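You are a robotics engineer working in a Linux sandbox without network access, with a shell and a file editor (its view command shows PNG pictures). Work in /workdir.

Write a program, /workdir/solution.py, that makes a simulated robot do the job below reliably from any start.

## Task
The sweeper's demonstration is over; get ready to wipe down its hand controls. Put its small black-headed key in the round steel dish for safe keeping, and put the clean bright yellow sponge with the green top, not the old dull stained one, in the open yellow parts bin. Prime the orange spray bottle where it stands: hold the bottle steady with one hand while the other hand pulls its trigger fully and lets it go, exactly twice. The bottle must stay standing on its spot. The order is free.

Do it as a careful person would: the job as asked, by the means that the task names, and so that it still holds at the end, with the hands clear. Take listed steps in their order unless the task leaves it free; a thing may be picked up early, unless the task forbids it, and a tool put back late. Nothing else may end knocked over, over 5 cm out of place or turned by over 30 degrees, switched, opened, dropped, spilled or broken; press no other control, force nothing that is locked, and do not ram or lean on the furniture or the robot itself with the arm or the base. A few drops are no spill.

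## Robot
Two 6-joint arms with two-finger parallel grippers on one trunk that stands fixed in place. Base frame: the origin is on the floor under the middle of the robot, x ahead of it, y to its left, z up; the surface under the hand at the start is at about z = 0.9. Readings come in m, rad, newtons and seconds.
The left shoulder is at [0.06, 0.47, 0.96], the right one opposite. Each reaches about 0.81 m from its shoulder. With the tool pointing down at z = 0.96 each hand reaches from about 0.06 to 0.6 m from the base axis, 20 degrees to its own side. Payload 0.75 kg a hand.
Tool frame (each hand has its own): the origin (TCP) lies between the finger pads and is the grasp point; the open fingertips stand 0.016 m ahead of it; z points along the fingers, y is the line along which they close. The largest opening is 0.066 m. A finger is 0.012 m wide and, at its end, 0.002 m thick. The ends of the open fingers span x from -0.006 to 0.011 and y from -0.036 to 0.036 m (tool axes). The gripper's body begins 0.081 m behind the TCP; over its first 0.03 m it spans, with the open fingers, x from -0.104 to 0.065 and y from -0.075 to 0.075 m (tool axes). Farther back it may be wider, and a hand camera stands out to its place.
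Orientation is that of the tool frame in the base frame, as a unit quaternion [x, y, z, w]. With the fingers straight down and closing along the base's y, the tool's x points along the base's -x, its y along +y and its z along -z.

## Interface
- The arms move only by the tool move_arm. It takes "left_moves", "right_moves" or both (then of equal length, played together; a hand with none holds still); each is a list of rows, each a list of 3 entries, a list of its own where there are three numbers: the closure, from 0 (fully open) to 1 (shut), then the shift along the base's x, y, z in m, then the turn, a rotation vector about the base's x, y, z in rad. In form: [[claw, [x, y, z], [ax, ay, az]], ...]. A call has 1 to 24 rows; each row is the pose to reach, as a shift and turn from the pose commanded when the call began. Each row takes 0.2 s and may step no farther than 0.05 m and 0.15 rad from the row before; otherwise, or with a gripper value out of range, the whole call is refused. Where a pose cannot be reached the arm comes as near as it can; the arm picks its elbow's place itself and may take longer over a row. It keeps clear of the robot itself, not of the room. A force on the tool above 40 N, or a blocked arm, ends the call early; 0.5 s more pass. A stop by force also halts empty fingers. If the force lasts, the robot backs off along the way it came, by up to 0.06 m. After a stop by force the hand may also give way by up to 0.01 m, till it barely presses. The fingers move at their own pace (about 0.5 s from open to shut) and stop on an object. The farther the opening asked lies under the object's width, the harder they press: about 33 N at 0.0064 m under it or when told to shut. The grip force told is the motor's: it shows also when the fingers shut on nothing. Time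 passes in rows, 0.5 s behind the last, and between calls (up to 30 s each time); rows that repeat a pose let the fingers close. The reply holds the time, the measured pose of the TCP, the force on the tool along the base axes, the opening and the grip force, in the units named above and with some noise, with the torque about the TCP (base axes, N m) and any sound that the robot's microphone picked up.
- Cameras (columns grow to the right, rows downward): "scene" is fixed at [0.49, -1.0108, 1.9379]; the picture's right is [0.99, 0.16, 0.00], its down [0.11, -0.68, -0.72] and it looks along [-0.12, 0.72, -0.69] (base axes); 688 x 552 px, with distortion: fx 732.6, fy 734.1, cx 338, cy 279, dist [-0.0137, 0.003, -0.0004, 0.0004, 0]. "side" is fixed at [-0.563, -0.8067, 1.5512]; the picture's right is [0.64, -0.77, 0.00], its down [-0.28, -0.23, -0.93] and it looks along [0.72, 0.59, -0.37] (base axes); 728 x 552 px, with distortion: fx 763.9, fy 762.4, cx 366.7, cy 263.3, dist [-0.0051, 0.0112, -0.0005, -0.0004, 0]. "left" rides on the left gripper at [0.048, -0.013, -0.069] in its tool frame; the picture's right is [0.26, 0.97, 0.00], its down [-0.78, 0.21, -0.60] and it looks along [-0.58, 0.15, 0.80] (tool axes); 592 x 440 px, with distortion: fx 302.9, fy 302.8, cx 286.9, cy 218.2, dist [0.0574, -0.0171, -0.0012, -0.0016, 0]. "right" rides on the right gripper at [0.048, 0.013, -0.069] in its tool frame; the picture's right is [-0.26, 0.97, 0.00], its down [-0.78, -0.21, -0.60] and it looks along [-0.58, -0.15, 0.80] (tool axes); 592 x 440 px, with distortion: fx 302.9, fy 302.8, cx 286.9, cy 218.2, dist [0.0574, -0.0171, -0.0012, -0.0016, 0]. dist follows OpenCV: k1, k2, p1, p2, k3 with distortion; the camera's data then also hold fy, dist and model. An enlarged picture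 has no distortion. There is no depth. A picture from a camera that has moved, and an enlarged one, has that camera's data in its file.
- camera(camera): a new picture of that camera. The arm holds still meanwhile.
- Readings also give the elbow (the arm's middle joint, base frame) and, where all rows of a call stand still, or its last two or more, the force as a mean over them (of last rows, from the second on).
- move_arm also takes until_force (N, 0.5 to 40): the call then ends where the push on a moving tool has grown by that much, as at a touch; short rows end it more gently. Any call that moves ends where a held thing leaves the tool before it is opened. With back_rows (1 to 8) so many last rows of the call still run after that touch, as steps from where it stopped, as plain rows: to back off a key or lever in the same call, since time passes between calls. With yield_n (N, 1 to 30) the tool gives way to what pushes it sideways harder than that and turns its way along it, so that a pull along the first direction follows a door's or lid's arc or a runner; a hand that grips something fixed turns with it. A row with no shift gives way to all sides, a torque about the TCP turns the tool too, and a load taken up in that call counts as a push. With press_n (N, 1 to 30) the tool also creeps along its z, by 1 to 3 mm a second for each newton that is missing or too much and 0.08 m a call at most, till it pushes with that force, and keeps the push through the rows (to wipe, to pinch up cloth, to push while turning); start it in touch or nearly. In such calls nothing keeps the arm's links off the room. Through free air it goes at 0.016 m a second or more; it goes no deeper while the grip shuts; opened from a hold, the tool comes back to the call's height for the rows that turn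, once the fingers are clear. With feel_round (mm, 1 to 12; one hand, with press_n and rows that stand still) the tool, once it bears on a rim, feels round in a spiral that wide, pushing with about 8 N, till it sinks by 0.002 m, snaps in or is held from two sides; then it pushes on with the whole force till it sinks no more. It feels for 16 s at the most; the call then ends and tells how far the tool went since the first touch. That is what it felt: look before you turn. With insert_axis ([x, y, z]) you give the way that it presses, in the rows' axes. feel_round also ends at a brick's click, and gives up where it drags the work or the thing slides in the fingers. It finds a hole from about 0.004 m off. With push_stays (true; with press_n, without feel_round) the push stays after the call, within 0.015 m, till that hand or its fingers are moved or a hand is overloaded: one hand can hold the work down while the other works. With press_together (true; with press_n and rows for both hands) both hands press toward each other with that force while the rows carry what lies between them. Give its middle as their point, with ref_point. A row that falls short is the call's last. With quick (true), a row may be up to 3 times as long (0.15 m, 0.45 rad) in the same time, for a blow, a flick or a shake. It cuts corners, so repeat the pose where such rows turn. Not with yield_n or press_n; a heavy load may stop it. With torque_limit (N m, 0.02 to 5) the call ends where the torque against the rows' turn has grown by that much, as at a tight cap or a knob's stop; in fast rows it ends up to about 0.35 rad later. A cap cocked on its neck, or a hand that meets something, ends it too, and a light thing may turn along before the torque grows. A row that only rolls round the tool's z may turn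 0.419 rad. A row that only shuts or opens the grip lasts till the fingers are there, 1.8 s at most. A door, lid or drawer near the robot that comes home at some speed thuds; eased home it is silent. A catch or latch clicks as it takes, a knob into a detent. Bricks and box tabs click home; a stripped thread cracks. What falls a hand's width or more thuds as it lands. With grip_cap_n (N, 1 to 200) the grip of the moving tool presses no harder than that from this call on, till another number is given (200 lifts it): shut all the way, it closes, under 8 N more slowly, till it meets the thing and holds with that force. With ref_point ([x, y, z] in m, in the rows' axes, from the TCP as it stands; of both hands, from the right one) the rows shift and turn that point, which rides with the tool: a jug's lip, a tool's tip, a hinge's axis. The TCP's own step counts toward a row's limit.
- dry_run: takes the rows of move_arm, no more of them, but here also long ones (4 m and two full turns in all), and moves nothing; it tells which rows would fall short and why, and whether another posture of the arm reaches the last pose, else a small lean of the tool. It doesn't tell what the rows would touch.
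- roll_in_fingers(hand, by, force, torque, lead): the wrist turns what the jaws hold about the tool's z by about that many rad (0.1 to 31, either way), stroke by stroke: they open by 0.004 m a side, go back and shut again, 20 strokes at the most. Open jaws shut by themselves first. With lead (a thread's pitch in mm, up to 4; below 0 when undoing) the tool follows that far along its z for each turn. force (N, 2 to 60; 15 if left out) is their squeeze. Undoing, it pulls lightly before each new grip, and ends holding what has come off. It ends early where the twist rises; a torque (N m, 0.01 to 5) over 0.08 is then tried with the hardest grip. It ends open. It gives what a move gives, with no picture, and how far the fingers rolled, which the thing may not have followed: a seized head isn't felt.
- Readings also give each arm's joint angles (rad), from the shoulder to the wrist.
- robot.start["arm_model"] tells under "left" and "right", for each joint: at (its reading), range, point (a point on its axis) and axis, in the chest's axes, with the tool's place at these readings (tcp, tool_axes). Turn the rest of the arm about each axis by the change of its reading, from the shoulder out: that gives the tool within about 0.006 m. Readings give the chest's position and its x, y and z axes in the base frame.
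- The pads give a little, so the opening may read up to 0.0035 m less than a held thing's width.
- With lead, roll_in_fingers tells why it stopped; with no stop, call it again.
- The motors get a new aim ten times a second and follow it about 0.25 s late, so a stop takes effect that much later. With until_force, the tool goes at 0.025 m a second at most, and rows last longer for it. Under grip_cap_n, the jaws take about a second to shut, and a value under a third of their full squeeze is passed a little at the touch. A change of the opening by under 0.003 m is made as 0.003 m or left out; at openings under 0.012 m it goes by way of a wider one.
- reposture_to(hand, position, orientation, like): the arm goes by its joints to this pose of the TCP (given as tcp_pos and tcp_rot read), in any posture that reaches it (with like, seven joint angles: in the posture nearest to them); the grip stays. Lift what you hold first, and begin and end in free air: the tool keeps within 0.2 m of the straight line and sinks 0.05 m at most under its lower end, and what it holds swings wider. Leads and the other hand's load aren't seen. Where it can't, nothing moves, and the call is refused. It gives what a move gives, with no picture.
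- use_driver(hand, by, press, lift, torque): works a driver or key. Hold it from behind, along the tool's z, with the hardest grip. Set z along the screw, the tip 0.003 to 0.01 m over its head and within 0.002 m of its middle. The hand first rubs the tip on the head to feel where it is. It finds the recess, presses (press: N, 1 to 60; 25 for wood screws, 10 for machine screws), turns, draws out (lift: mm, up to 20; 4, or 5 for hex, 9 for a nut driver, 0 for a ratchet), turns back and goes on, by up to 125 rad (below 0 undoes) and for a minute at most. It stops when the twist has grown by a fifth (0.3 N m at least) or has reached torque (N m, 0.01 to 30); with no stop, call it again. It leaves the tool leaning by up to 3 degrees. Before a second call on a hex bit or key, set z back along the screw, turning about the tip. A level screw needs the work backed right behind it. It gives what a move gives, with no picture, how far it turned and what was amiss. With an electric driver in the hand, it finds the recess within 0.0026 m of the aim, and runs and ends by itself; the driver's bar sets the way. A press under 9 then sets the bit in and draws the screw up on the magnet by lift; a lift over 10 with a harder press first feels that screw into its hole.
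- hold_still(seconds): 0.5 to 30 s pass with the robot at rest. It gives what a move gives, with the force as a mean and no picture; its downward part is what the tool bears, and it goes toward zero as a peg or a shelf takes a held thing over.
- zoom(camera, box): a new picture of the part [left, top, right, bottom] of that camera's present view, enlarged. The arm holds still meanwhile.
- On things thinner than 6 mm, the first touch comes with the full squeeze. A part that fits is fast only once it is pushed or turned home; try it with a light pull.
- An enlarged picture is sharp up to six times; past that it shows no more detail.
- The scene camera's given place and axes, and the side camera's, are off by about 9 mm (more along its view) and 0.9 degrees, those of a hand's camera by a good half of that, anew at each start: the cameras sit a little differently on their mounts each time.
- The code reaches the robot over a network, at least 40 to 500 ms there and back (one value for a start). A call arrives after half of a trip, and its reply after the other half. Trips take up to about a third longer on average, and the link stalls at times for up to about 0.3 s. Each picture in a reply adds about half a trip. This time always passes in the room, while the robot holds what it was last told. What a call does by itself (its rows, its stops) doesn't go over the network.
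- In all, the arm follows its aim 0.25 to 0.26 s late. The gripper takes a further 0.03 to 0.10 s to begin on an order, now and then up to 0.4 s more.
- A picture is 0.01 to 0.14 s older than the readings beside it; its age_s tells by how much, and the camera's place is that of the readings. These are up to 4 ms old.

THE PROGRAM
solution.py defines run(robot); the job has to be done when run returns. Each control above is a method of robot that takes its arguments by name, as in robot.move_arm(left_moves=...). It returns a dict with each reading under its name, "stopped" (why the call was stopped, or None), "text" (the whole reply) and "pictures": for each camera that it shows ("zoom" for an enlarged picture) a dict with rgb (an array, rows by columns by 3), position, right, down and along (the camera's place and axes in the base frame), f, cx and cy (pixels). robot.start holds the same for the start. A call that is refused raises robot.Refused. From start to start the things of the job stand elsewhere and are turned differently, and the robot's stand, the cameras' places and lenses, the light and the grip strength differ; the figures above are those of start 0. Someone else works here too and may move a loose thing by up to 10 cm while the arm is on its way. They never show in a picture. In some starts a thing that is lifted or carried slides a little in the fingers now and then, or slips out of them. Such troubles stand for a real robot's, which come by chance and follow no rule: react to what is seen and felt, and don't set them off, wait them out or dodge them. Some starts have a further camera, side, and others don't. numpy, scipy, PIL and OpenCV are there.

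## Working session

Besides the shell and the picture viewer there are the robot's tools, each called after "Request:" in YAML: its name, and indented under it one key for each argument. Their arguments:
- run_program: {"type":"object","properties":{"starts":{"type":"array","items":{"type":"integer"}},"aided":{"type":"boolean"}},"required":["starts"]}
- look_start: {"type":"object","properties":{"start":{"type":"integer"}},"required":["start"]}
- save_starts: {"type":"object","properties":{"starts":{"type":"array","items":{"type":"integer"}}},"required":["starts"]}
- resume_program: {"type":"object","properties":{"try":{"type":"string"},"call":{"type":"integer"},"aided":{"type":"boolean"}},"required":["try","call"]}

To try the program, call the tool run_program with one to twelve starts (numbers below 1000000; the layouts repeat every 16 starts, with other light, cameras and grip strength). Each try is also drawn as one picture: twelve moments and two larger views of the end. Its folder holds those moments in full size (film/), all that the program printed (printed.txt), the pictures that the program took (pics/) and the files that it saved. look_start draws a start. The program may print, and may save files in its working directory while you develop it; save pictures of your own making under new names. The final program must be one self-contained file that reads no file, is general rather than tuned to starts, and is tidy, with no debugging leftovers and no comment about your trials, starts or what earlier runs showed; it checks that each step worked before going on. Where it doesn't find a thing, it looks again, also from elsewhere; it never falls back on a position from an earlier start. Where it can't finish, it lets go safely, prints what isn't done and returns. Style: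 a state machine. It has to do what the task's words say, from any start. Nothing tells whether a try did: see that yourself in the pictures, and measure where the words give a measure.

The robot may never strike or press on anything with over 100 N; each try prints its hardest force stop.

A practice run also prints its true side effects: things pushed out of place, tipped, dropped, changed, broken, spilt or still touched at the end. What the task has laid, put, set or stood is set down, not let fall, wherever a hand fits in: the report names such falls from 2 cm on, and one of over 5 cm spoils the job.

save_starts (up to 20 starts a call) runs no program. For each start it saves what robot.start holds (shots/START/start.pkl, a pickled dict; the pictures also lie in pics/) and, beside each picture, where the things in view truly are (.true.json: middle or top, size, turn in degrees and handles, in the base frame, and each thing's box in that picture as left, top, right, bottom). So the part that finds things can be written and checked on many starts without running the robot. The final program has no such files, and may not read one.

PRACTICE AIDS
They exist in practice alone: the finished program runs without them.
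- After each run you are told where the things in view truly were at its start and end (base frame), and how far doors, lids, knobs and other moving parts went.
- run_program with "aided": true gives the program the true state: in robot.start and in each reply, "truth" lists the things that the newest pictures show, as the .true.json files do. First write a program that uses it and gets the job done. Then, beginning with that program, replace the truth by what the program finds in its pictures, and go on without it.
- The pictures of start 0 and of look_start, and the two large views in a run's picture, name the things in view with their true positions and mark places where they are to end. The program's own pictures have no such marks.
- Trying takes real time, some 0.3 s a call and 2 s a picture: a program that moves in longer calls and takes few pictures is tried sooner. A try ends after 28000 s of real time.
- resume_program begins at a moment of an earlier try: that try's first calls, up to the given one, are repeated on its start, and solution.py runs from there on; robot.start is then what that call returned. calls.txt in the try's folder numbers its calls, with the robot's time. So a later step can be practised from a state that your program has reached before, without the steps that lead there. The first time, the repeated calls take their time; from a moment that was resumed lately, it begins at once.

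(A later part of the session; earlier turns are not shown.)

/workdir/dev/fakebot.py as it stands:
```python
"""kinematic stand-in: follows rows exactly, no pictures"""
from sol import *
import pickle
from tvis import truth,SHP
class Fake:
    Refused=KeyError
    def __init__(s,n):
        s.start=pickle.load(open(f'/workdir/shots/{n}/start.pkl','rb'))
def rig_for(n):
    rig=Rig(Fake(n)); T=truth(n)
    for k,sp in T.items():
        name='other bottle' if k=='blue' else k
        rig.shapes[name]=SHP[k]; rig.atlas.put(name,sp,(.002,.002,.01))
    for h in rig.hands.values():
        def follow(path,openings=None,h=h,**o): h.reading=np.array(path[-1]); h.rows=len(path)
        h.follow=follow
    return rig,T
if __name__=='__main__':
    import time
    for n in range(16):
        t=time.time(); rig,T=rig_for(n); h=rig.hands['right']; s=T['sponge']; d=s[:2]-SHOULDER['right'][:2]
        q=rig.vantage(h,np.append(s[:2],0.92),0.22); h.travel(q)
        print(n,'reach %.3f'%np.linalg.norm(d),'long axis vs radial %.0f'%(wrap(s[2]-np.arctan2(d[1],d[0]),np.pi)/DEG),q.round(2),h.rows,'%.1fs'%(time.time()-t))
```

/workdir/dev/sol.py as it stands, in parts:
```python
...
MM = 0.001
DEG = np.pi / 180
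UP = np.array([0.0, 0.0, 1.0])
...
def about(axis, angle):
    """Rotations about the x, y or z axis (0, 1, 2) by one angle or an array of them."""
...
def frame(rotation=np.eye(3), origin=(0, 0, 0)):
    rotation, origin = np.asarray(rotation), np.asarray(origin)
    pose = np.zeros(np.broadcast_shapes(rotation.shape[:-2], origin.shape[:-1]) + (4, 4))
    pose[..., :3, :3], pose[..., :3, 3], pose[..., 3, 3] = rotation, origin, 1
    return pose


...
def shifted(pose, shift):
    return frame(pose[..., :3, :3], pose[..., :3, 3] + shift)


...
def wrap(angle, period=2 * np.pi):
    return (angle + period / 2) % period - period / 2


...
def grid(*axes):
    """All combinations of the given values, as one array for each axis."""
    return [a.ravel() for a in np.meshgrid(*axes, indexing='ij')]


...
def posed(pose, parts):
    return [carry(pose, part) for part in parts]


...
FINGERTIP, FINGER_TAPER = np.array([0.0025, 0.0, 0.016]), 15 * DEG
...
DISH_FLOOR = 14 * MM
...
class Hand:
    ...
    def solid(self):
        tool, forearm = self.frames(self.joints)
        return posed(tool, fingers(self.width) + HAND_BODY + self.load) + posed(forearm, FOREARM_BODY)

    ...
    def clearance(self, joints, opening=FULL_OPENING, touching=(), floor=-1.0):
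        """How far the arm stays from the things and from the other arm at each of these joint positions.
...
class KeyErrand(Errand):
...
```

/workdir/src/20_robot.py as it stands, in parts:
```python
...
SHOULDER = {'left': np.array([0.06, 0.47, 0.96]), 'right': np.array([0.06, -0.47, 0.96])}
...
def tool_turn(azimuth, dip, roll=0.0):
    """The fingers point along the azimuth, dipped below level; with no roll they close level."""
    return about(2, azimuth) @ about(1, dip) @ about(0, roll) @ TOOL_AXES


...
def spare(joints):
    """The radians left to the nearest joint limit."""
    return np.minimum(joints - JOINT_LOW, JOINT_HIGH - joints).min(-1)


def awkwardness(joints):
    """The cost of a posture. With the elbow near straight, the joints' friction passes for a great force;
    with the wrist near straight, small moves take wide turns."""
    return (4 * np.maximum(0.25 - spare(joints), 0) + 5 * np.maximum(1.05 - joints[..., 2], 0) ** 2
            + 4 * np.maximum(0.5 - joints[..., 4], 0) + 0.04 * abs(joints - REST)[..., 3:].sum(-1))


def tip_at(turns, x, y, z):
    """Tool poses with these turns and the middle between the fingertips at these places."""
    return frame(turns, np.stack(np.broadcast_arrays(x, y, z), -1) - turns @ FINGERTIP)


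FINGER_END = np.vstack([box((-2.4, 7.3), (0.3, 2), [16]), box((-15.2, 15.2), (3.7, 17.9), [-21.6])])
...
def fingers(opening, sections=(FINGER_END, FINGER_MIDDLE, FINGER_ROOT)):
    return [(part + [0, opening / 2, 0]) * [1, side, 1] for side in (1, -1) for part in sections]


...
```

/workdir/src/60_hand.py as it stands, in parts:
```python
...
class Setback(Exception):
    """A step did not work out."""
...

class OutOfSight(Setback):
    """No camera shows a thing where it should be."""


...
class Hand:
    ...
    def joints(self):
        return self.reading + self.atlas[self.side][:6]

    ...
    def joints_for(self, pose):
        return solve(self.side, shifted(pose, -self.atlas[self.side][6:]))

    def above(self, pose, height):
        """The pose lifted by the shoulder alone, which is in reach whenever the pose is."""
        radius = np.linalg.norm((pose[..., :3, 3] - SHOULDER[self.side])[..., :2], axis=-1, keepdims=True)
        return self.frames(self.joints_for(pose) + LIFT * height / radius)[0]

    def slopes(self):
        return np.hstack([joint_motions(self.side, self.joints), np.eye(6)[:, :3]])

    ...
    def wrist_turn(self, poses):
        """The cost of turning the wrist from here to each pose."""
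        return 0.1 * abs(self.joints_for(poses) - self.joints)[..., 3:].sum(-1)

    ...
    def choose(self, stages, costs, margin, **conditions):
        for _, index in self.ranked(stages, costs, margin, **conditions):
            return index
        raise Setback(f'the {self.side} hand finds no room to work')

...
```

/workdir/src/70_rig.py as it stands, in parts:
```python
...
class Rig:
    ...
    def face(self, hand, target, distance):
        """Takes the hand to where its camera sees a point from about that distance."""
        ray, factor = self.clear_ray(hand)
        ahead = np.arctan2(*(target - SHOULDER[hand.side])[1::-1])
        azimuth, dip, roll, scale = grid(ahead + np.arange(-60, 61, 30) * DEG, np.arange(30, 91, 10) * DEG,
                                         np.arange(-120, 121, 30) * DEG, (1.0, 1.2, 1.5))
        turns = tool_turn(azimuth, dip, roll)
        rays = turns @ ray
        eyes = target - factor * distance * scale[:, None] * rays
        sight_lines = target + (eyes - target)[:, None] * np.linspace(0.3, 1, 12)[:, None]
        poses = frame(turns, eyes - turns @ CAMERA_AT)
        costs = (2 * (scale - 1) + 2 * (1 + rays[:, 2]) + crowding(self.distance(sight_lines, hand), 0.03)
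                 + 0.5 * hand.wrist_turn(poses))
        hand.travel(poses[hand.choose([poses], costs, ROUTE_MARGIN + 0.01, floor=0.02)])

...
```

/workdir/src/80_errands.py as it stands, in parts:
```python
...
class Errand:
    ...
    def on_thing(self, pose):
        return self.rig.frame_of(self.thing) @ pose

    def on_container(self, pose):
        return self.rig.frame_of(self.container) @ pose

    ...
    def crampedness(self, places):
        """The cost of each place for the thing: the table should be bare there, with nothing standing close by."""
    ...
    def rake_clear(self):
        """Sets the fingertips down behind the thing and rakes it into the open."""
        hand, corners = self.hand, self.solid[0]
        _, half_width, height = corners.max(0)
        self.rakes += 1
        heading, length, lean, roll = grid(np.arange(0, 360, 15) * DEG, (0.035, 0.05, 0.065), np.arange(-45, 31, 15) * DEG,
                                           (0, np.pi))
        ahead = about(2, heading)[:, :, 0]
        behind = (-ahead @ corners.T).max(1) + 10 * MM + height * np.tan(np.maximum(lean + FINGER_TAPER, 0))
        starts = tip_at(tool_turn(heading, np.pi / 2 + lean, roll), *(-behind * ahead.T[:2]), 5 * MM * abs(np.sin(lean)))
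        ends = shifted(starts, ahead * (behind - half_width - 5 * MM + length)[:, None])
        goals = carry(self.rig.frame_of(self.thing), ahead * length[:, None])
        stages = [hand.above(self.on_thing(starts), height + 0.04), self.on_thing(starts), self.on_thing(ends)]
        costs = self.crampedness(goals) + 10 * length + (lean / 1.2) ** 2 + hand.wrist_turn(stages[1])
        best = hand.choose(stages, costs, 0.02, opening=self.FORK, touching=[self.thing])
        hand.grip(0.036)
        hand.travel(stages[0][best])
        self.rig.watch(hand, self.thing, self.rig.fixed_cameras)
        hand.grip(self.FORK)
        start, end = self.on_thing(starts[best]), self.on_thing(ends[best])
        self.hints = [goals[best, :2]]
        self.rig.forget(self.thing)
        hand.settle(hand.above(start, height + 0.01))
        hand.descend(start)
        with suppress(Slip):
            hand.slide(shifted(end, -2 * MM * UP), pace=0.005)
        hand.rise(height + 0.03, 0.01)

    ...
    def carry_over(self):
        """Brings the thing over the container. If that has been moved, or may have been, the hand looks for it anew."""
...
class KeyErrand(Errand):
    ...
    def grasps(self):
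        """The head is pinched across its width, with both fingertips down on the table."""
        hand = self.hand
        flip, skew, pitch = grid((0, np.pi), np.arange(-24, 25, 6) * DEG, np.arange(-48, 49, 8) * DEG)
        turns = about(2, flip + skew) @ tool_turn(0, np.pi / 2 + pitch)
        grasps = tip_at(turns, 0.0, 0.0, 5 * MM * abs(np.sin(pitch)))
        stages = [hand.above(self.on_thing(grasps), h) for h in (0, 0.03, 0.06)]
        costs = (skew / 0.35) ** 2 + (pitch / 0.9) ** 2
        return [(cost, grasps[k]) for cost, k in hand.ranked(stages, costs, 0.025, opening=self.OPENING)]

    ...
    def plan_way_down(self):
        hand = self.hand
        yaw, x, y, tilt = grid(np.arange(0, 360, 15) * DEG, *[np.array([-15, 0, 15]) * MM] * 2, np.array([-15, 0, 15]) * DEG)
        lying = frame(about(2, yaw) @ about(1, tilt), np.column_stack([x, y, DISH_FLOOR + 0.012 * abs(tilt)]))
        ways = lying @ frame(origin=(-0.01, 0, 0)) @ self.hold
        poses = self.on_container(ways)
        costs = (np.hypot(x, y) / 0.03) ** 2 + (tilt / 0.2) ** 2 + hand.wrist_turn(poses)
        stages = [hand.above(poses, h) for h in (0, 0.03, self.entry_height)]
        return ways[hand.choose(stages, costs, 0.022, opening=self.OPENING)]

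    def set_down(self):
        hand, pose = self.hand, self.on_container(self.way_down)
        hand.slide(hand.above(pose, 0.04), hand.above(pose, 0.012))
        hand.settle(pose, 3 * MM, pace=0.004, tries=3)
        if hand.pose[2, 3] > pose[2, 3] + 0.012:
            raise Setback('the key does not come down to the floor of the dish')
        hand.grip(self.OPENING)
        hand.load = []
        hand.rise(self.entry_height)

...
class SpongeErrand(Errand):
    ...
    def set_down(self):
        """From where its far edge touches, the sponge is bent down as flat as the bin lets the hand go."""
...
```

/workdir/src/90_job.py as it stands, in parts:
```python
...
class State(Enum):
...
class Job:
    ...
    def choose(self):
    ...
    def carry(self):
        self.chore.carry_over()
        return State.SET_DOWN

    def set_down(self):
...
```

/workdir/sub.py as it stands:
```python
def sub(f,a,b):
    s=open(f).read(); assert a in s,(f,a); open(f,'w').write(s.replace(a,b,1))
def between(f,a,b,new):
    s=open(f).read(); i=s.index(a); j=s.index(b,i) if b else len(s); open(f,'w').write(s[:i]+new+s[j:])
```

View /tmp/m1.png

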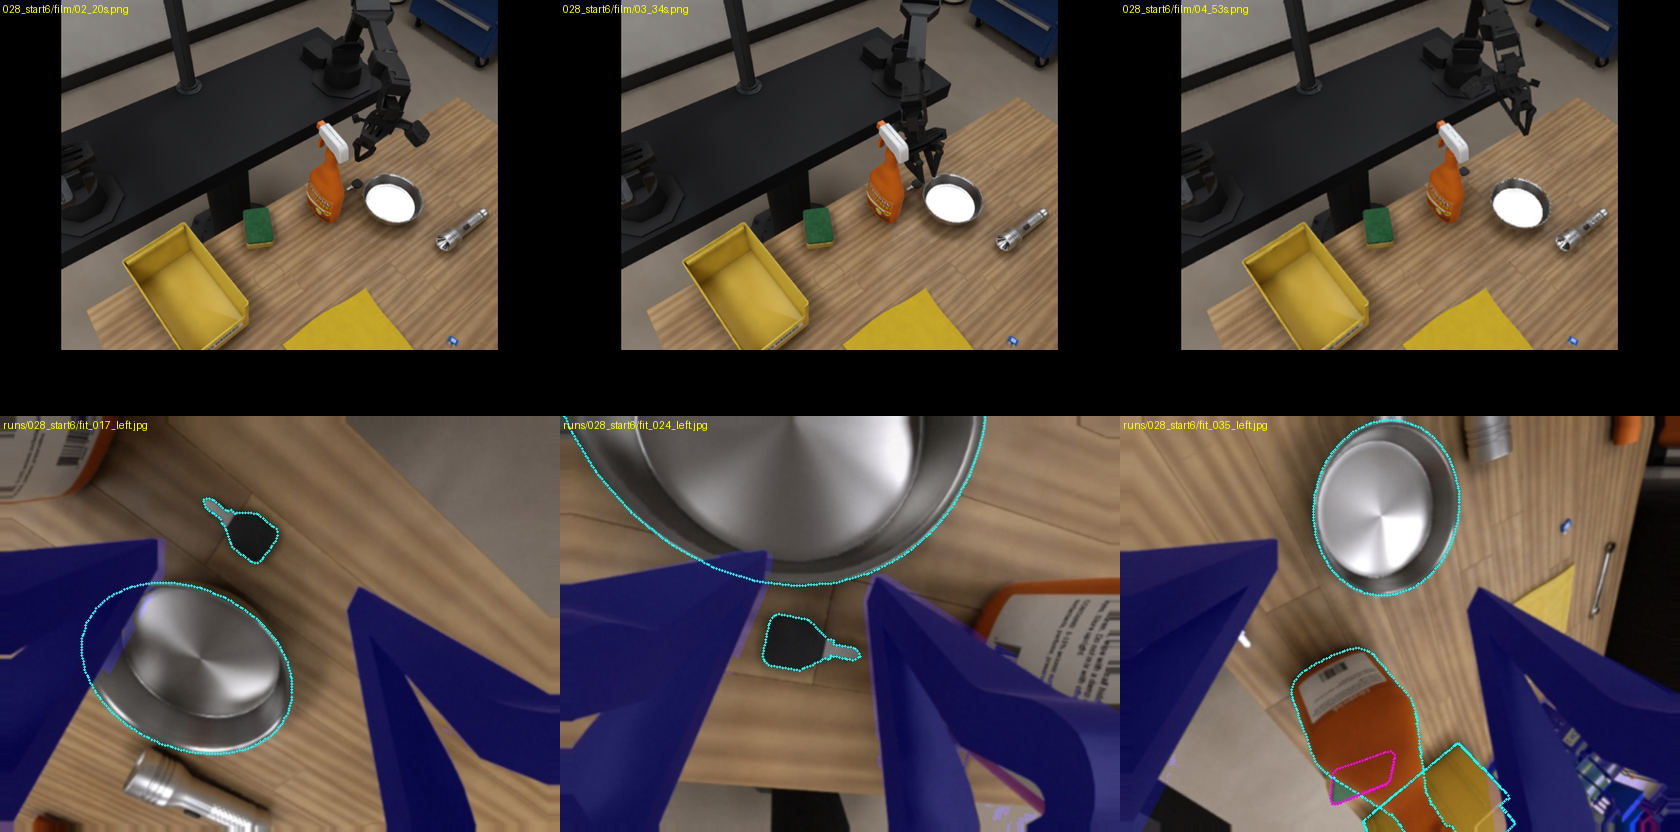

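```bash
cd /workdir && cat sub.py dev/tplan.py dev/trand.py && cat src/85_priming.py
```

```text
def sub(f,a,b):
    s=open(f).read(); assert a in s,(f,a); open(f,'w').write(s.replace(a,b,1))
def between(f,a,b,new):
    s=open(f).read(); i=s.index(a); j=s.index(b,i) if b else len(s); open(f,'w').write(s[:i]+new+s[j:])
"""plans everything on true maps with a kinematic stand-in"""
import sys,time,traceback
from fakebot import *
import sol
def dry(n,T2=None):
    rig,T=rig_for(n); out=[]
    if T2:
        for k,sp in T2.items(): rig.atlas.put(k,sp,(.002,.002,.01))
    rig.watch=lambda *a: None; rig.glance=lambda: None; rig.vouched={'bin','dish'}; rig.picture=lambda *a: None; SpongeErrand.check_hold=lambda s:True; SpongeErrand.clings=lambda s:False
    def view(cam,*a,**k):
        v=View(dict(rgb=np.full((440,592,3),(150,117,82),np.uint8),f=300,cx=296,cy=220,right=[1,0,0],down=[0,-1,0],along=[0,0,-1],position=[.45,0,2.5])); return v
    rig.view=view
    def grip(self,o,force=200): self.opening=o; self.width=max(o,self.obj); self.squeeze=20 if o<self.obj else 0
    Hand.grip=grip
    R=Hand.ranked
    def ranked(self,stages,costs,margin,count=1,**c):
        f=R(self,stages,costs,margin,count,**c)
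        if f and count==1 and len(stages)>1:
            q=self.joints_for(np.array(stages)[:,f[0][1]]); out.append('%.1f/%.1f c%.0f e%.2f'%(f[0][0],costs[f[0][1]],self.clearance(q,**c).min()*1000,q[:,2].min()))
        return f
    Hand.ranked=ranked; t=time.time()
    for E,side,w in ((KeyErrand,'left',.025),(SpongeErrand,"right",.026)):
        e=E(rig); h=e.hand=rig.hands[side]; h.obj=w
        try:
            for nm in (e.container,e.thing):
                sh=rig.shapes[nm]; rig.face(h,np.append(rig.atlas[nm][:2],TABLE_Z+sh.middle),0.14+0.9*sh.extent)
            while not e.plan_grasp():
                sp=rig.atlas[e.thing]; sh=rig.shapes[e.thing]; h.obj=0; e.rake_clear(); out.append('DRAG %s'%((e.hints[0]-sp[:2])*1000).round()); e.let_go(); h.obj=w
                rig.shapes[e.thing]=sh; rig.atlas.put(e.thing,np.append(e.hints[0],sp[2]),(.002,.002,.01))
                if e.rakes>3: raise Setback('drags')
            e.pick(); e.carry_over(); h.obj=0; h.check=1; e.check_hold=lambda:None; e.set_down(); e.let_go()
        except Setback as s: out.append(str(s))
        h.load=[]; h.reading=REST.copy(); out.append('|')
    p=Priming(rig)
    try:
        p.plan(); az=lambda P:np.arctan2(P[1,2],P[0,2])/DEG; dip=lambda P:-np.arcsin(P[2,2])/DEG
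        ap=ARM_FIELDS[0].nearest(p.hold,carry(p.straddle,np.vstack([HAND_SKIN,finger_skin(.066)])))
        out.append('pull %s az %.0f dip %.0f cam %s; hold az %.0f dip %.0f z %.0f cam %s apart %.0f'%(p.puller.side[0],az(p.straddle),dip(p.straddle),'du'[int(p.straddle[2,0]>0)],az(p.hold),dip(p.hold),p.hold[2,3]*1000,'du'[int(p.hold[2,0]>0)],ap*1000))
        p.holder.obj=.037; p.puller.obj=.05; p.take_hold(); p.reach_trigger(); out.append('e%.2f %.2f w%.2f %.2f'%(p.puller.joints[2],p.holder.joints[2],p.puller.joints[4],p.holder.joints[4])); p.pull(); p.release(); p.let_go()
        for h in rig.hands.values(): h.follow(h.route(REST))
    except Setback as s: out.append(str(s))
    Hand.ranked=R
    print(n,*out,'%.1fs'%(time.time()-t))
if __name__=='__main__':
    for n in map(int,sys.argv[1:]): dry(n)
"""dry planning with one thing moved by up to 10 cm"""
from tplan import *
import tplan
rng=np.random.default_rng(int(sys.argv[1]))
for k in range(int(sys.argv[2])):
    n=k%16; T=truth(n); name=sys.argv[3] if len(sys.argv)>3 else rng.choice(['bottle','bin','dish','key','sponge'])
    R=dict(bottle=.06,bin=.13,dish=.078,key=.03,sponge=.055,blue=.06)
    for _ in range(99):
        a=rng.uniform(0,2*np.pi); sp=T[name]+[*(rng.uniform(.05,.1)*np.array([np.cos(a),np.sin(a)])),rng.uniform(-.3,.3)]
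        if sp[0]<.63 and sp[0]>.33 and all(np.linalg.norm(sp[:2]-T[o][:2])>R[o]+R[name] for o in T if o!=name): break
    else: continue
    print(name,sp.round(2),end=' '); dry(n,{name:sp})
# ---------------------------------------------------------------- priming the bottle

class Priming:
    """One hand holds the bottle under its neck. The other comes from the side, with one finger behind the
    collar and one before the trigger, and pulls by shutting. Poses are kept in the bottle's frame."""
    PULLS = 2
    STANDOFF, GAP = 0.075, 0.028
    SHIFT = (2 * MM, 2 * MM, 4 * DEG)       # how far a grip may move the bottle
    COLLAR_RADIUS, TRIGGER_FRONT, TRIGGER_STROKE, PULL_HEIGHT = 16.5 * MM, 46 * MM, 13 * MM, 214 * MM

    def __init__(self, rig):
        self.rig, self.pulls = rig, 0
        self.holder = self.puller = self.hold = self.straddle = None
        self.engaged = []       # the hands that are at the bottle
        self.spot = None        # where the bottle stood when it was taken hold of
        self.unmoved = True

    @property
    def done(self):
        return self.pulls >= self.PULLS

    def faults(self):
        checks = {f'the trigger was pulled {self.pulls} times, not {self.PULLS}': self.pulls == self.PULLS,
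                  'the bottle is not seen standing on its spot': self.unmoved}
        return [fault for fault, passed in checks.items() if not passed]

    def on_bottle(self, pose):
        return self.rig.frame_of('bottle') @ pose

    def straddles(self):
        """The finger's upper edge bears on the trigger; the lower it lies, the less force the pull takes."""
        side, skew, dip, roll = grid((-1, 1), np.arange(-24, 31, 6) * DEG, np.arange(-6, 25, 6) * DEG, (0, np.pi))
        turns = tool_turn(side * (np.pi / 2 + skew), dip, roll)
        front = self.TRIGGER_FRONT * np.cos(skew) + 6 * MM * abs(np.sin(skew))
        depth = 7 * MM + np.maximum(0, -self.TRIGGER_FRONT * np.sin(skew))
        middle = (front - self.COLLAR_RADIUS) / 2 + 1 * MM
        height = self.PULL_HEIGHT - 5 * MM - (depth + 6 * MM) * np.tan(dip + FINGER_TAPER)
        poses = tip_at(turns, middle * np.cos(skew) - depth * np.sin(skew),
                       side * (middle * np.sin(skew) + depth * np.cos(skew)), height)
        under_head = HEAD_FIELD.nearest(np.eye(4), carry(poses, finger_skin(FULL_OPENING)))
        return poses, ((skew - 10 * DEG) / 0.3) ** 2 + (dip / 0.5) ** 2 + crowding(under_head, 0.009)

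    def holds(self):
        azimuth, dip, roll, height = grid(np.arange(0, 360, 10) * DEG, np.arange(-10, 31, 10) * DEG, (0, np.pi),
                                          np.array([138, 150, 162, 174, 184]) * MM)
        poses = backed(frame(tool_turn(azimuth, dip, roll), np.outer(height, UP)), 4 * MM)
        askew = ramp(height, 0.18, 0.14) * np.sin(azimuth) ** 2
        by_body = BOTTLE.field.nearest(np.eye(4), carry(shifted(poses, -5 * MM * UP), finger_skin(FULL_OPENING)))
        by_trigger = TRIGGER_FIELD.nearest(np.eye(4), carry(poses, finger_skin(0.034)))
        costs = 4 * askew + (dip / 0.7) ** 2 + crowding(by_body, 0.014) + crowding(by_trigger, 0.015)
        return poses, np.where(by_body > 3 * MM, costs, np.inf)

    def plan(self):
        """Picks the hands and their poses."""
        (straddles, straddle_costs), (holds, hold_costs) = self.straddles(), self.holds()

        def shortlist(hand, poses, costs, count):
            stages = [backed(self.on_bottle(poses), back) for back in (0, self.STANDOFF / 2, self.STANDOFF)]
            return hand.ranked(stages, costs, 0.025, count, touching=['bottle'])

        puller_skin = np.vstack([HAND_SKIN, finger_skin(FULL_OPENING)])
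        best = (np.inf,)
        for holder, puller in itertools.permutations(self.rig.hands.values()):
            pulling = shortlist(puller, straddles, straddle_costs, 25)
            for hold_cost, hold in shortlist(holder, holds, hold_costs, 150) if pulling else ():
                costs, index = map(np.array, zip(*pulling))
                if hold_cost + costs[0] >= best[0]:
                    break
                apart = np.minimum(*[ARM_FIELDS[0].nearest(holds[hold], carry(backed(straddles[index], back), puller_skin))
                                     for back in (0, self.STANDOFF / 2)])
                costs = np.where(apart > 0.008, hold_cost + costs + crowding(apart, 0.032), np.inf)
                if costs.min() < best[0]:
                    best = (costs.min(), holder, puller, holds[hold], straddles[index[costs.argmin()]])
        if len(best) == 1:
            raise Setback('the hands find no room at the bottle')
        _, self.holder, self.puller, self.hold, self.straddle = best

    def stand_by(self, hand, pose):
        hand.grip(FULL_OPENING)
        hand.travel(backed(self.on_bottle(pose), self.STANDOFF))
        self.rig.watch(hand, 'bottle')

    def take_hold(self):
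        hand = self.holder
        self.rig.take_clicks()
        self.stand_by(self.puller, self.straddle)
        self.stand_by(hand, self.hold)
        self.engaged, self.spot = [hand], self.rig.atlas['bottle']
        hand.settle(backed(self.on_bottle(self.hold), 0.03), 3 * MM)
        self.rig.watch(hand, 'bottle')
        hand.settle(self.on_bottle(self.hold), 1.5 * MM, pace=0.008)
        hand.grip(0.0, 20)
        self.check_hold()
        self.rig.atlas.loosen('bottle', self.SHIFT)

    def check_hold(self):
        if not (0.022 < self.holder.width < 0.055 and self.holder.squeeze > 8):
            raise Setback('the bottle is not held')

    def reach_trigger(self):
        hand = self.puller
        self.rig.watch(hand, 'bottle')
        self.engaged = [hand, self.holder]
        for tolerance in (3 * MM, 1.2 * MM):
            hand.settle(backed(self.on_bottle(self.straddle), self.GAP), tolerance)
            self.rig.watch(hand, 'bottle')
        hand.settle(self.on_bottle(self.straddle), 1.5 * MM, pace=0.005)
        self.rig.watch(hand, 'bottle')
        hand.settle(self.on_bottle(self.straddle), 2 * MM, pace=0.005, tries=2)
        self.check_hold()
        self.pulls += self.rig.take_clicks()

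    def follow_trigger(self, share):
        """Shifts the hand by a share of the trigger's stroke, so that shutting leaves the bottle unmoved."""
        self.puller.nudge(np.eye(6)[1] * -np.sign(self.straddle[0, 1]) * share * self.TRIGGER_STROKE)

    def pull(self):
        """Shuts on the trigger. A pull that has begun is carried through, since it counts once it has clicked."""
        hand = self.puller
        with suppress(Setback):
            self.follow_trigger(0.5)
        for force in (20, 200, 200):
            with suppress(Setback):
                hand.grip(0.0, force)
        home = 0.038 < hand.width < 0.055 and hand.squeeze > 12
        self.pulls += max(self.rig.take_clicks(), home)
        if not home:
            raise Setback('the trigger was not pulled home')

    def release(self):
        """Opens, and draws the fingers back from the trigger."""
        hand = self.puller
        hand.grip(FULL_OPENING)
        self.rig.atlas.loosen('bottle', self.SHIFT)
        self.follow_trigger(-0.5)
        hand.slide(backed(self.on_bottle(self.straddle), self.GAP), pace=0.006)

    def let_go(self):
        """The hands leave the bottle the way they came, the one at the trigger first."""
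        while self.engaged:
            hand = self.engaged[0]
            hand.grip(FULL_OPENING)
            pose = self.on_bottle(self.hold if hand is self.holder else self.straddle)
            hand.slide(backed(pose, self.STANDOFF), pace=0.008)
            self.engaged.pop(0)
            self.pulls += self.rig.take_clicks()

    def check_bottle(self):
        rig = self.rig
        seen = any('bottle' in rig.look(camera, 'bottle') for camera in (self.holder.side, *rig.fixed_cameras))
        self.unmoved = seen and np.linalg.norm(rig.atlas['bottle'][:2] - self.spot[:2]) < 0.03
```

```bash
cd /workdir && python3 - <<'E'
from sub import *
sub('src/60_hand.py','''    def slopes(self):
''','''    def descent(self, pose, height):
        """The stages of coming down to the pose from that height, close enough together not to miss a rim."""
        return [self.above(pose, h) for h in np.linspace(height, 0, int(height / 0.015) + 2)]

    def slopes(self):
''')
sub('src/60_hand.py','''class OutOfSight(Setback):''','''class NoRoom(Setback):
    """None of the poses that would do is clear and in reach."""


class OutOfSight(Setback):''')
sub('src/60_hand.py',"raise Setback(f'the {self.side} hand finds no room to work')","raise NoRoom(f'the {self.side} hand finds no room to work')")
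sub('src/20_robot.py','''    return (4 * np.maximum(0.25 - spare(joints), 0) + 5 * np.maximum(1.05 - joints[..., 2], 0) ** 2
''','''    return (4 * np.maximum(0.25 - spare(joints), 0) + 40 * np.maximum(1.08 - joints[..., 2], 0) ** 3
''')
f='src/80_errands.py'
sub(f,'''        stages = [hand.above(self.on_thing(starts), height + 0.04), self.on_thing(starts), self.on_thing(ends)]
        costs = self.crampedness(goals) + 10 * length + (lean / 1.2) ** 2 + hand.wrist_turn(stages[1])
''','''        stages = hand.descent(self.on_thing(starts), height + 0.04) + [self.on_thing(ends)]
        costs = self.crampedness(goals) + 10 * length + (lean / 1.2) ** 2 + hand.wrist_turn(stages[0])
''')
sub(f,'''        """The head is pinched across its width, with both fingertips down on the table."""''',
'''        """The head is pinched across its width, with both fingertips down on the table. The hand is pitched
        enough to reach the dish."""''')
sub(f,'''        stages = [hand.above(self.on_thing(grasps), h) for h in (0, 0.03, 0.06)]
        costs = (skew / 0.35) ** 2 + (pitch / 0.9) ** 2
''','''        goal = self.on_container(frame(origin=DISH_FLOOR * UP))[:3, 3]
        arrivals = tip_at(tool_turn(hand.bearing(goal), np.pi / 2 - abs(pitch) - 8 * DEG), *goal)
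        costs = (skew / 0.35) ** 2 + (pitch / 0.9) ** 2 + 0.5 * awkwardness(hand.joints_for(arrivals))
        stages = hand.descent(self.on_thing(grasps), 0.055)
''')
between(f,'''        yaw, x, y, tilt = grid(np.arange(0, 360, 15) * DEG, *[np.array([-15''','''    def set_down(self):
        hand, pose''','''        yaw, tilt, x, y = grid(np.arange(0, 360, 15) * DEG, np.arange(-24, 25, 8) * DEG, *[np.array([-15, 0, 15]) * MM] * 2)
        lying = frame(about(2, yaw) @ about(1, tilt), np.column_stack([x, y, 0 * x])) @ frame(origin=(-0.01, 0, 0))
        underside = np.vstack(self.solid + posed(self.hold, fingers(hand.width, [FINGER_END])))
        ways = shifted(lying, np.outer(DISH_FLOOR - carry(lying, underside)[..., 2].min(1), UP)) @ self.hold
        poses = self.on_container(ways)
        costs = (np.hypot(x, y) / 0.03) ** 2 + (tilt / 0.35) ** 2 + hand.wrist_turn(poses)
        return ways[hand.choose(hand.descent(poses, self.entry_height), costs, 0.022, opening=self.OPENING)]

''')
sub('src/60_hand.py','''    def above(self, pose, height):''','''    def bearing(self, point):
        return np.arctan2(*(point - SHOULDER[self.side])[1::-1])

    def above(self, pose, height):''')
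sub('src/70_rig.py','''        ahead = np.arctan2(*(target - SHOULDER[hand.side])[1::-1])
        azimuth, dip, roll, scale = grid(ahead + np.arange(-60, 61, 30) * DEG, np.arange(30, 91, 10) * DEG,''','''        azimuth, dip, roll, scale = grid(hand.bearing(target) + np.arange(-60, 61, 30) * DEG, np.arange(30, 91, 10) * DEG,''')
f='src/90_job.py'
sub(f,'''        self.chore.carry_over()
        return State.SET_DOWN
''','''        """If there is no way into the container with this hold, the thing is put back to be taken anew."""
        try:
            self.chore.carry_over()
        except NoRoom:
            self.setbacks[self.chore] += 1
            return State.PUT_BACK
        return State.SET_DOWN
''')
E
./build.sh && cd dev && python3 -c "
import numpy as np
for e in (.5,.6,.7,.8,.9,1.0): print(e,5*max(1.05-e,0)**2,40*max(1.08-e,0)**3)" && python3 tplan.py $(seq 0 15)
```

```text
0.5 1.5125000000000002 7.8044800000000025
0.6 1.0125000000000004 4.423680000000003
0.7 0.6125000000000004 2.194880000000002
0.8 0.3125 0.8780800000000002
0.9 0.11250000000000003 0.23328000000000018
1.0 0.012500000000000022 0.020480000000000054
0 0.1/0.0 c42 e1.39 0.1/0.0 c30 e1.85 | 0.8/0.5 c18 e2.03 1.7/1.3 c19 e1.96 | pull r az -96 dip 6 cam d; hold az 180 dip -0 z 138 cam d apart 23 e1.12 1.30 w0.52 0.61 3.9s
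1 0.2/0.1 c33 e1.91 0.2/0.0 c19 e1.80 | 1.2/0.8 c17 e1.35 2.0/1.5 c16 e1.58 | pull r az -90 dip 6 cam d; hold az 180 dip -0 z 138 cam d apart 24 e1.37 2.10 w0.37 1.04 5.7s
2 0.2/0.1 c27 e1.63 0.1/0.0 c23 e1.92 | 0.4/0.3 c23 e1.88 1.6/0.6 c13 e1.87 | pull l az -102 dip 12 cam d; hold az -10 dip -0 z 150 cam d apart 23 e1.38 1.05 w1.05 1.02 3.9s
3 0.2/0.0 c28 e1.10 0.1/0.0 c23 e1.46 | 2.1/2.0 c20 e1.02 2.5/2.3 c21 e1.26 | pull l az -102 dip 6 cam d; hold az 0 dip 10 z 139 cam u apart 29 e1.11 1.22 w0.86 0.50 4.4s
4 0.1/0.0 c45 e1.07 0.1/0.0 c25 e1.38 | 0.8/0.4 c17 e1.33 2.2/1.8 c19 e1.64 | pull r az 90 dip -0 cam d; hold az -30 dip -0 z 162 cam u apart 16 e0.89 1.09 w1.27 0.58 5.5s
5 0.2/0.0 c24 e1.29 0.1/0.0 c23 e1.26 | 0.5/0.4 c21 e1.88 2.4/0.8 c9 e1.08 | pull r az 102 dip 24 cam d; hold az -10 dip -0 z 162 cam u apart 22 e0.87 1.49 w0.50 0.83 5.3s
6 6.6/6.3 c15 e1.59 DRAG [35.  0.] 0.9/0.1 c14 e1.09 0.3/0.2 c21 e1.03 | 0.4/0.3 c21 e1.80 1.6/0.7 c13 e1.54 | pull r az -96 dip 6 cam d; hold az 180 dip -0 z 138 cam d apart 23 e1.37 1.52 w0.71 1.10 5.0s
7 0.1/0.0 c25 e1.56 0.1/0.0 c30 e1.30 | 0.4/0.3 c23 e1.52 1.7/0.8 c13 e1.27 | pull l az 102 dip 18 cam d; hold az -170 dip -0 z 150 cam d apart 23 e1.45 0.91 w0.62 0.63 4.5s
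8 0.1/0.0 c27 e0.97 0.1/0.0 c25 e1.18 | 0.3/0.3 c23 e1.27 1.6/0.7 c13 e1.09 | pull l az 96 dip 6 cam d; hold az 180 dip -0 z 138 cam d apart 22 e1.08 1.20 w0.75 0.75 3.9s
9 0.1/0.0 c30 e1.74 0.1/0.0 c29 e1.89 | 0.5/0.4 c21 e1.40 2.2/1.9 c19 e1.52 | pull r az 102 dip 6 cam d; hold az 0 dip 10 z 139 cam u apart 29 e1.72 1.99 w0.51 0.81 6.4s
10 0.2/0.0 c22 e1.76 0.1/0.0 c23 e1.43 | 0.6/0.5 c20 e1.07 2.6/1.1 c10 e1.56 | pull l az -102 dip 6 cam d; hold az 40 dip -0 z 162 cam u apart 23 e1.31 0.79 w1.51 0.36 5.9s
11 0.2/0.1 c25 e1.37 0.2/0.0 c19 e1.34 | 2.0/0.2 c9 e0.88 2.8/1.3 c10 e1.09 | pull r az -84 dip -6 cam d; hold az 170 dip -0 z 138 cam d apart 18 e0.62 1.92 w0.33 0.97 4.9s
12 0.1/0.0 c46 e1.34 0.2/0.1 c29 e0.94 | 1.7/0.8 c14 e0.89 2.0/1.5 c16 e1.44 | pull l az 90 dip 12 cam d; hold az 180 dip 10 z 139 cam d apart 16 e0.92 0.89 w0.44 0.59 5.0s
13 0.1/0.0 c50 e1.39 0.1/0.0 c29 e1.33 | 0.4/0.3 c23 e1.39 1.6/0.7 c13 e1.82 | pull r az -90 dip 12 cam d; hold az -170 dip -0 z 150 cam d apart 18 e0.99 0.99 w0.72 0.64 3.8s
14 0.1/0.0 c26 e1.27 0.1/0.1 c25 e1.00 | 1.8/1.3 c20 e0.87 3.2/1.1 c7 e1.11 | pull l az 114 dip -6 cam u; hold az -80 dip -0 z 174 cam d apart 18 e0.90 1.01 w1.38 0.52 6.4s
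15 4.1/2.4 c9 e1.61 2.7/1.4 c9 e1.31 DRAG [-17.  63.] 0.1/0.0 c25 e1.93 0.1/0.0 c22 e1.26 | 1.7/1.3 c19 e0.93 2.2/1.6 c16 e1.68 | pull r az 96 dip 6 cam d; hold az 0 dip 10 z 139 cam u apart 24 e0.98 1.69 w0.58 0.52 6.2s
```

```bash
cd /workdir/dev && cat fakebot.py | head -60; cat > trake.py <<'E'
from fakebot import *
import sys
n=int(sys.argv[1]); rig,T=rig_for(n); print({k:v.round(3) for k,v in T.items()})
e=KeyErrand(rig); hand=e.hand; self=e
corners=e.solid[0]; _,half_width,height=corners.max(0)
heading, length, lean, roll = grid(np.arange(0, 360, 15) * DEG, (0.05,), np.arange(-45, 31, 7.5) * DEG,(0, np.pi))
ahead = about(2, heading)[:, :, 0]
behind = (-ahead @ corners.T).max(1) + float(sys.argv[2]) * MM + height * np.tan(np.maximum(lean + FINGER_TAPER, 0))
starts = tip_at(tool_turn(heading, np.pi / 2 + lean, roll), *(-behind * ahead.T[:2]), 5 * MM * abs(np.sin(lean)))
ends = shifted(starts, ahead * (behind - half_width - 5 * MM + length)[:, None])
st=hand.descent(self.on_thing(starts), height + 0.04) + [self.on_thing(ends)]
J=hand.joints_for(np.array(st)); c=np.array([hand.clearance(j,opening=.014,touching=['key']) for j in J]); ok=spare(J).min(0)>.02
for h in np.unique(heading):
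    m=np.where((heading==h)&ok)[0]
    if len(m):
        k=m[c[:,m].min(0).argmax()]
        print('heading',round(wrap(h+T['key'][2])/DEG),'lean',round(lean[k]/DEG),'roll',round(roll[k]),(c[:,k]*1000).round(),'elbow',J[:,k,2].min().round(2))
E
python3 trake.py 6 10; python3 trake.py 6 5
```

```text
"""kinematic stand-in: follows rows exactly, no pictures"""
from sol import *
import pickle
from tvis import truth,SHP
class Fake:
    Refused=KeyError
    def __init__(s,n):
        s.start=pickle.load(open(f'/workdir/shots/{n}/start.pkl','rb'))
def rig_for(n):
    rig=Rig(Fake(n)); T=truth(n)
    for k,sp in T.items():
        name='other bottle' if k=='blue' else k
        rig.shapes[name]=SHP[k]; rig.atlas.put(name,sp,(.002,.002,.01))
    for h in rig.hands.values():
        def follow(path,openings=None,h=h,**o): h.reading=np.array(path[-1]); h.rows=len(path)
        h.follow=follow
    return rig,T
if __name__=='__main__':
    import time
    for n in range(16):
        t=time.time(); rig,T=rig_for(n); h=rig.hands['right']; s=T['sponge']; d=s[:2]-SHOULDER['right'][:2]
        q=rig.vantage(h,np.append(s[:2],0.92),0.22); h.travel(q)
        print(n,'reach %.3f'%np.linalg.norm(d),'long axis vs radial %.0f'%(wrap(s[2]-np.arctan2(d[1],d[0]),np.pi)/DEG),q.round(2),h.rows,'%.1fs'%(time.time()-t))
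{'bottle': array([0.477, 0.035, 3.072]), 'key': array([ 0.47 ,  0.162, -1.571]), 'dish': array([0.571, 0.182, 0.   ]), 'bin': array([ 0.51 , -0.362,  0.087]), 'sponge': array([ 0.439, -0.14 ,  2.678]), 'blue': array([ 0.723, -0.47 ,  0.349])}
heading -90 lean -30 roll 0 [21. 18. 12.  9.  9.  3.] elbow 1.45
heading -75 lean -38 roll 0 [29. 25. 22. 18.  8.  3.] elbow 1.64
heading -60 lean -38 roll 0 [37. 34. 27. 18.  8.  3.] elbow 1.71
heading -45 lean -30 roll 3 [40. 41. 32. 24. 16.  3.] elbow 1.64
heading -30 lean -30 roll 3 [44. 41. 32. 24. 16.  2.] elbow 1.64
heading -15 lean -22 roll 0 [46. 45. 46. 39. 30.  2.] elbow 1.45
heading 0 lean -38 roll 0 [47. 37. 28. 18.  8.  3.] elbow 1.64
heading 15 lean -30 roll 3 [32. 24. 20. 16. 13.  9.] elbow 1.48
heading 30 lean 0 roll 0 [18. 13. 11.  9.  5.  1.] elbow 1.06
heading 45 lean 22 roll 0 [40. 38. 31. 21. 15.  2.] elbow 0.98
heading 60 lean 30 roll 3 [43. 39. 30. 18.  6.  1.] elbow 1.2
heading 75 lean 22 roll 0 [35. 30. 24. 17. 12.  2.] elbow 1.27
heading 90 lean 15 roll 0 [23. 20. 15. 13. 11.  9.] elbow 1.21
heading 105 lean 15 roll 0 [20. 18. 15. 10.  3. 15.] elbow 1.22
heading 120 lean 7 roll 0 [16. 14.  9.  3.  3. 21.] elbow 1.08
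heading 135 lean 7 roll 3 [10.  3.  3.  1.  2. 25.] elbow 1.07
heading 150 lean 7 roll 3 [ 9.  1.  1.  2.  1. 34.] elbow 1.12
heading 165 lean 0 roll 0 [ 9.  3.  3.  2.  2. 31.] elbow 1.01
heading -180 lean 0 roll 0 [ 9.  2.  2.  2.  2. 23.] elbow 1.04
heading -165 lean -22 roll 0 [ 9.  2. -0.  2. -0. 19.] elbow 0.47
heading -150 lean -30 roll 0 [ 9.  2.  1. -0. -0.  6.] elbow 0.64
heading -135 lean -30 roll 0 [ 9.  2.  2. -0. -0.  6.] elbow 0.96
heading -120 lean -30 roll 0 [10.  3.  3.  1. -0.  3.] elbow 1.21
heading -105 lean -30 roll 3 [15.  9.  1.  2.  1.  2.] elbow 1.36
{'bottle': array([0.477, 0.035, 3.072]), 'key': array([ 0.47 ,  0.162, -1.571]), 'dish': array([0.571, 0.182, 0.   ]), 'bin': array([ 0.51 , -0.362,  0.087]), 'sponge': array([ 0.439, -0.14 ,  2.678]), 'blue': array([ 0.723, -0.47 ,  0.349])}
heading -90 lean -30 roll 0 [21. 18. 12.  9.  3.  3.] elbow 1.45
heading -75 lean -38 roll 0 [28. 24. 21. 18.  8.  3.] elbow 1.64
heading -60 lean -38 roll 0 [33. 31. 27. 18.  8.  3.] elbow 1.71
heading -45 lean -30 roll 3 [36. 35. 32. 24. 16.  3.] elbow 1.64
heading -30 lean -30 roll 3 [41. 40. 32. 24. 16.  2.] elbow 1.64
heading -15 lean -22 roll 0 [40. 39. 41. 39. 30.  2.] elbow 1.45
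heading 0 lean -38 roll 0 [43. 37. 28. 18.  8.  3.] elbow 1.64
heading 15 lean -30 roll 3 [29. 24. 20. 15. 13.  9.] elbow 1.48
heading 30 lean 0 roll 0 [20. 15. 13. 10. 10.  1.] elbow 1.06
heading 45 lean 0 roll 3 [15. 10.  8.  6.  2.  2.] elbow 1.13
heading 60 lean 30 roll 3 [45. 35. 26. 18.  6.  1.] elbow 1.2
heading 75 lean 22 roll 0 [39. 31. 22. 14.  9.  2.] elbow 1.28
heading 90 lean 15 roll 0 [27. 25. 20. 14. 10.  9.] elbow 1.23
heading 105 lean 15 roll 0 [25. 22. 15. 10.  3. 15.] elbow 1.25
heading 120 lean 7 roll 0 [19. 14.  9.  3.  3. 21.] elbow 1.11
heading 135 lean 22 roll 3 [11.  3.  3.  2.  2. 30.] elbow 1.45
heading 150 lean -7 roll 3 [ 9.  3.  2.  1.  2. 21.] elbow 0.67
heading 165 lean 22 roll 0 [10.  3.  2.  3.  3. 33.] elbow 1.52
heading -180 lean 7 roll 0 [12.  3.  3.  3.  3. 23.] elbow 1.22
heading -165 lean 15 roll 0 [12.  3.  9.  9.  9. 13.] elbow 1.31
heading -150 lean -7 roll 0 [ 9.  3.  1.  1.  1. 10.] elbow 1.02
heading -135 lean -30 roll 0 [ 9.  3. -0. -0.  2.  6.] elbow 0.98
heading -120 lean -30 roll 0 [13.  3. -0.  2. -0.  3.] elbow 1.21
heading -105 lean -22 roll 0 [18. 12.  3.  1.  2. 10.] elbow 1.29
```

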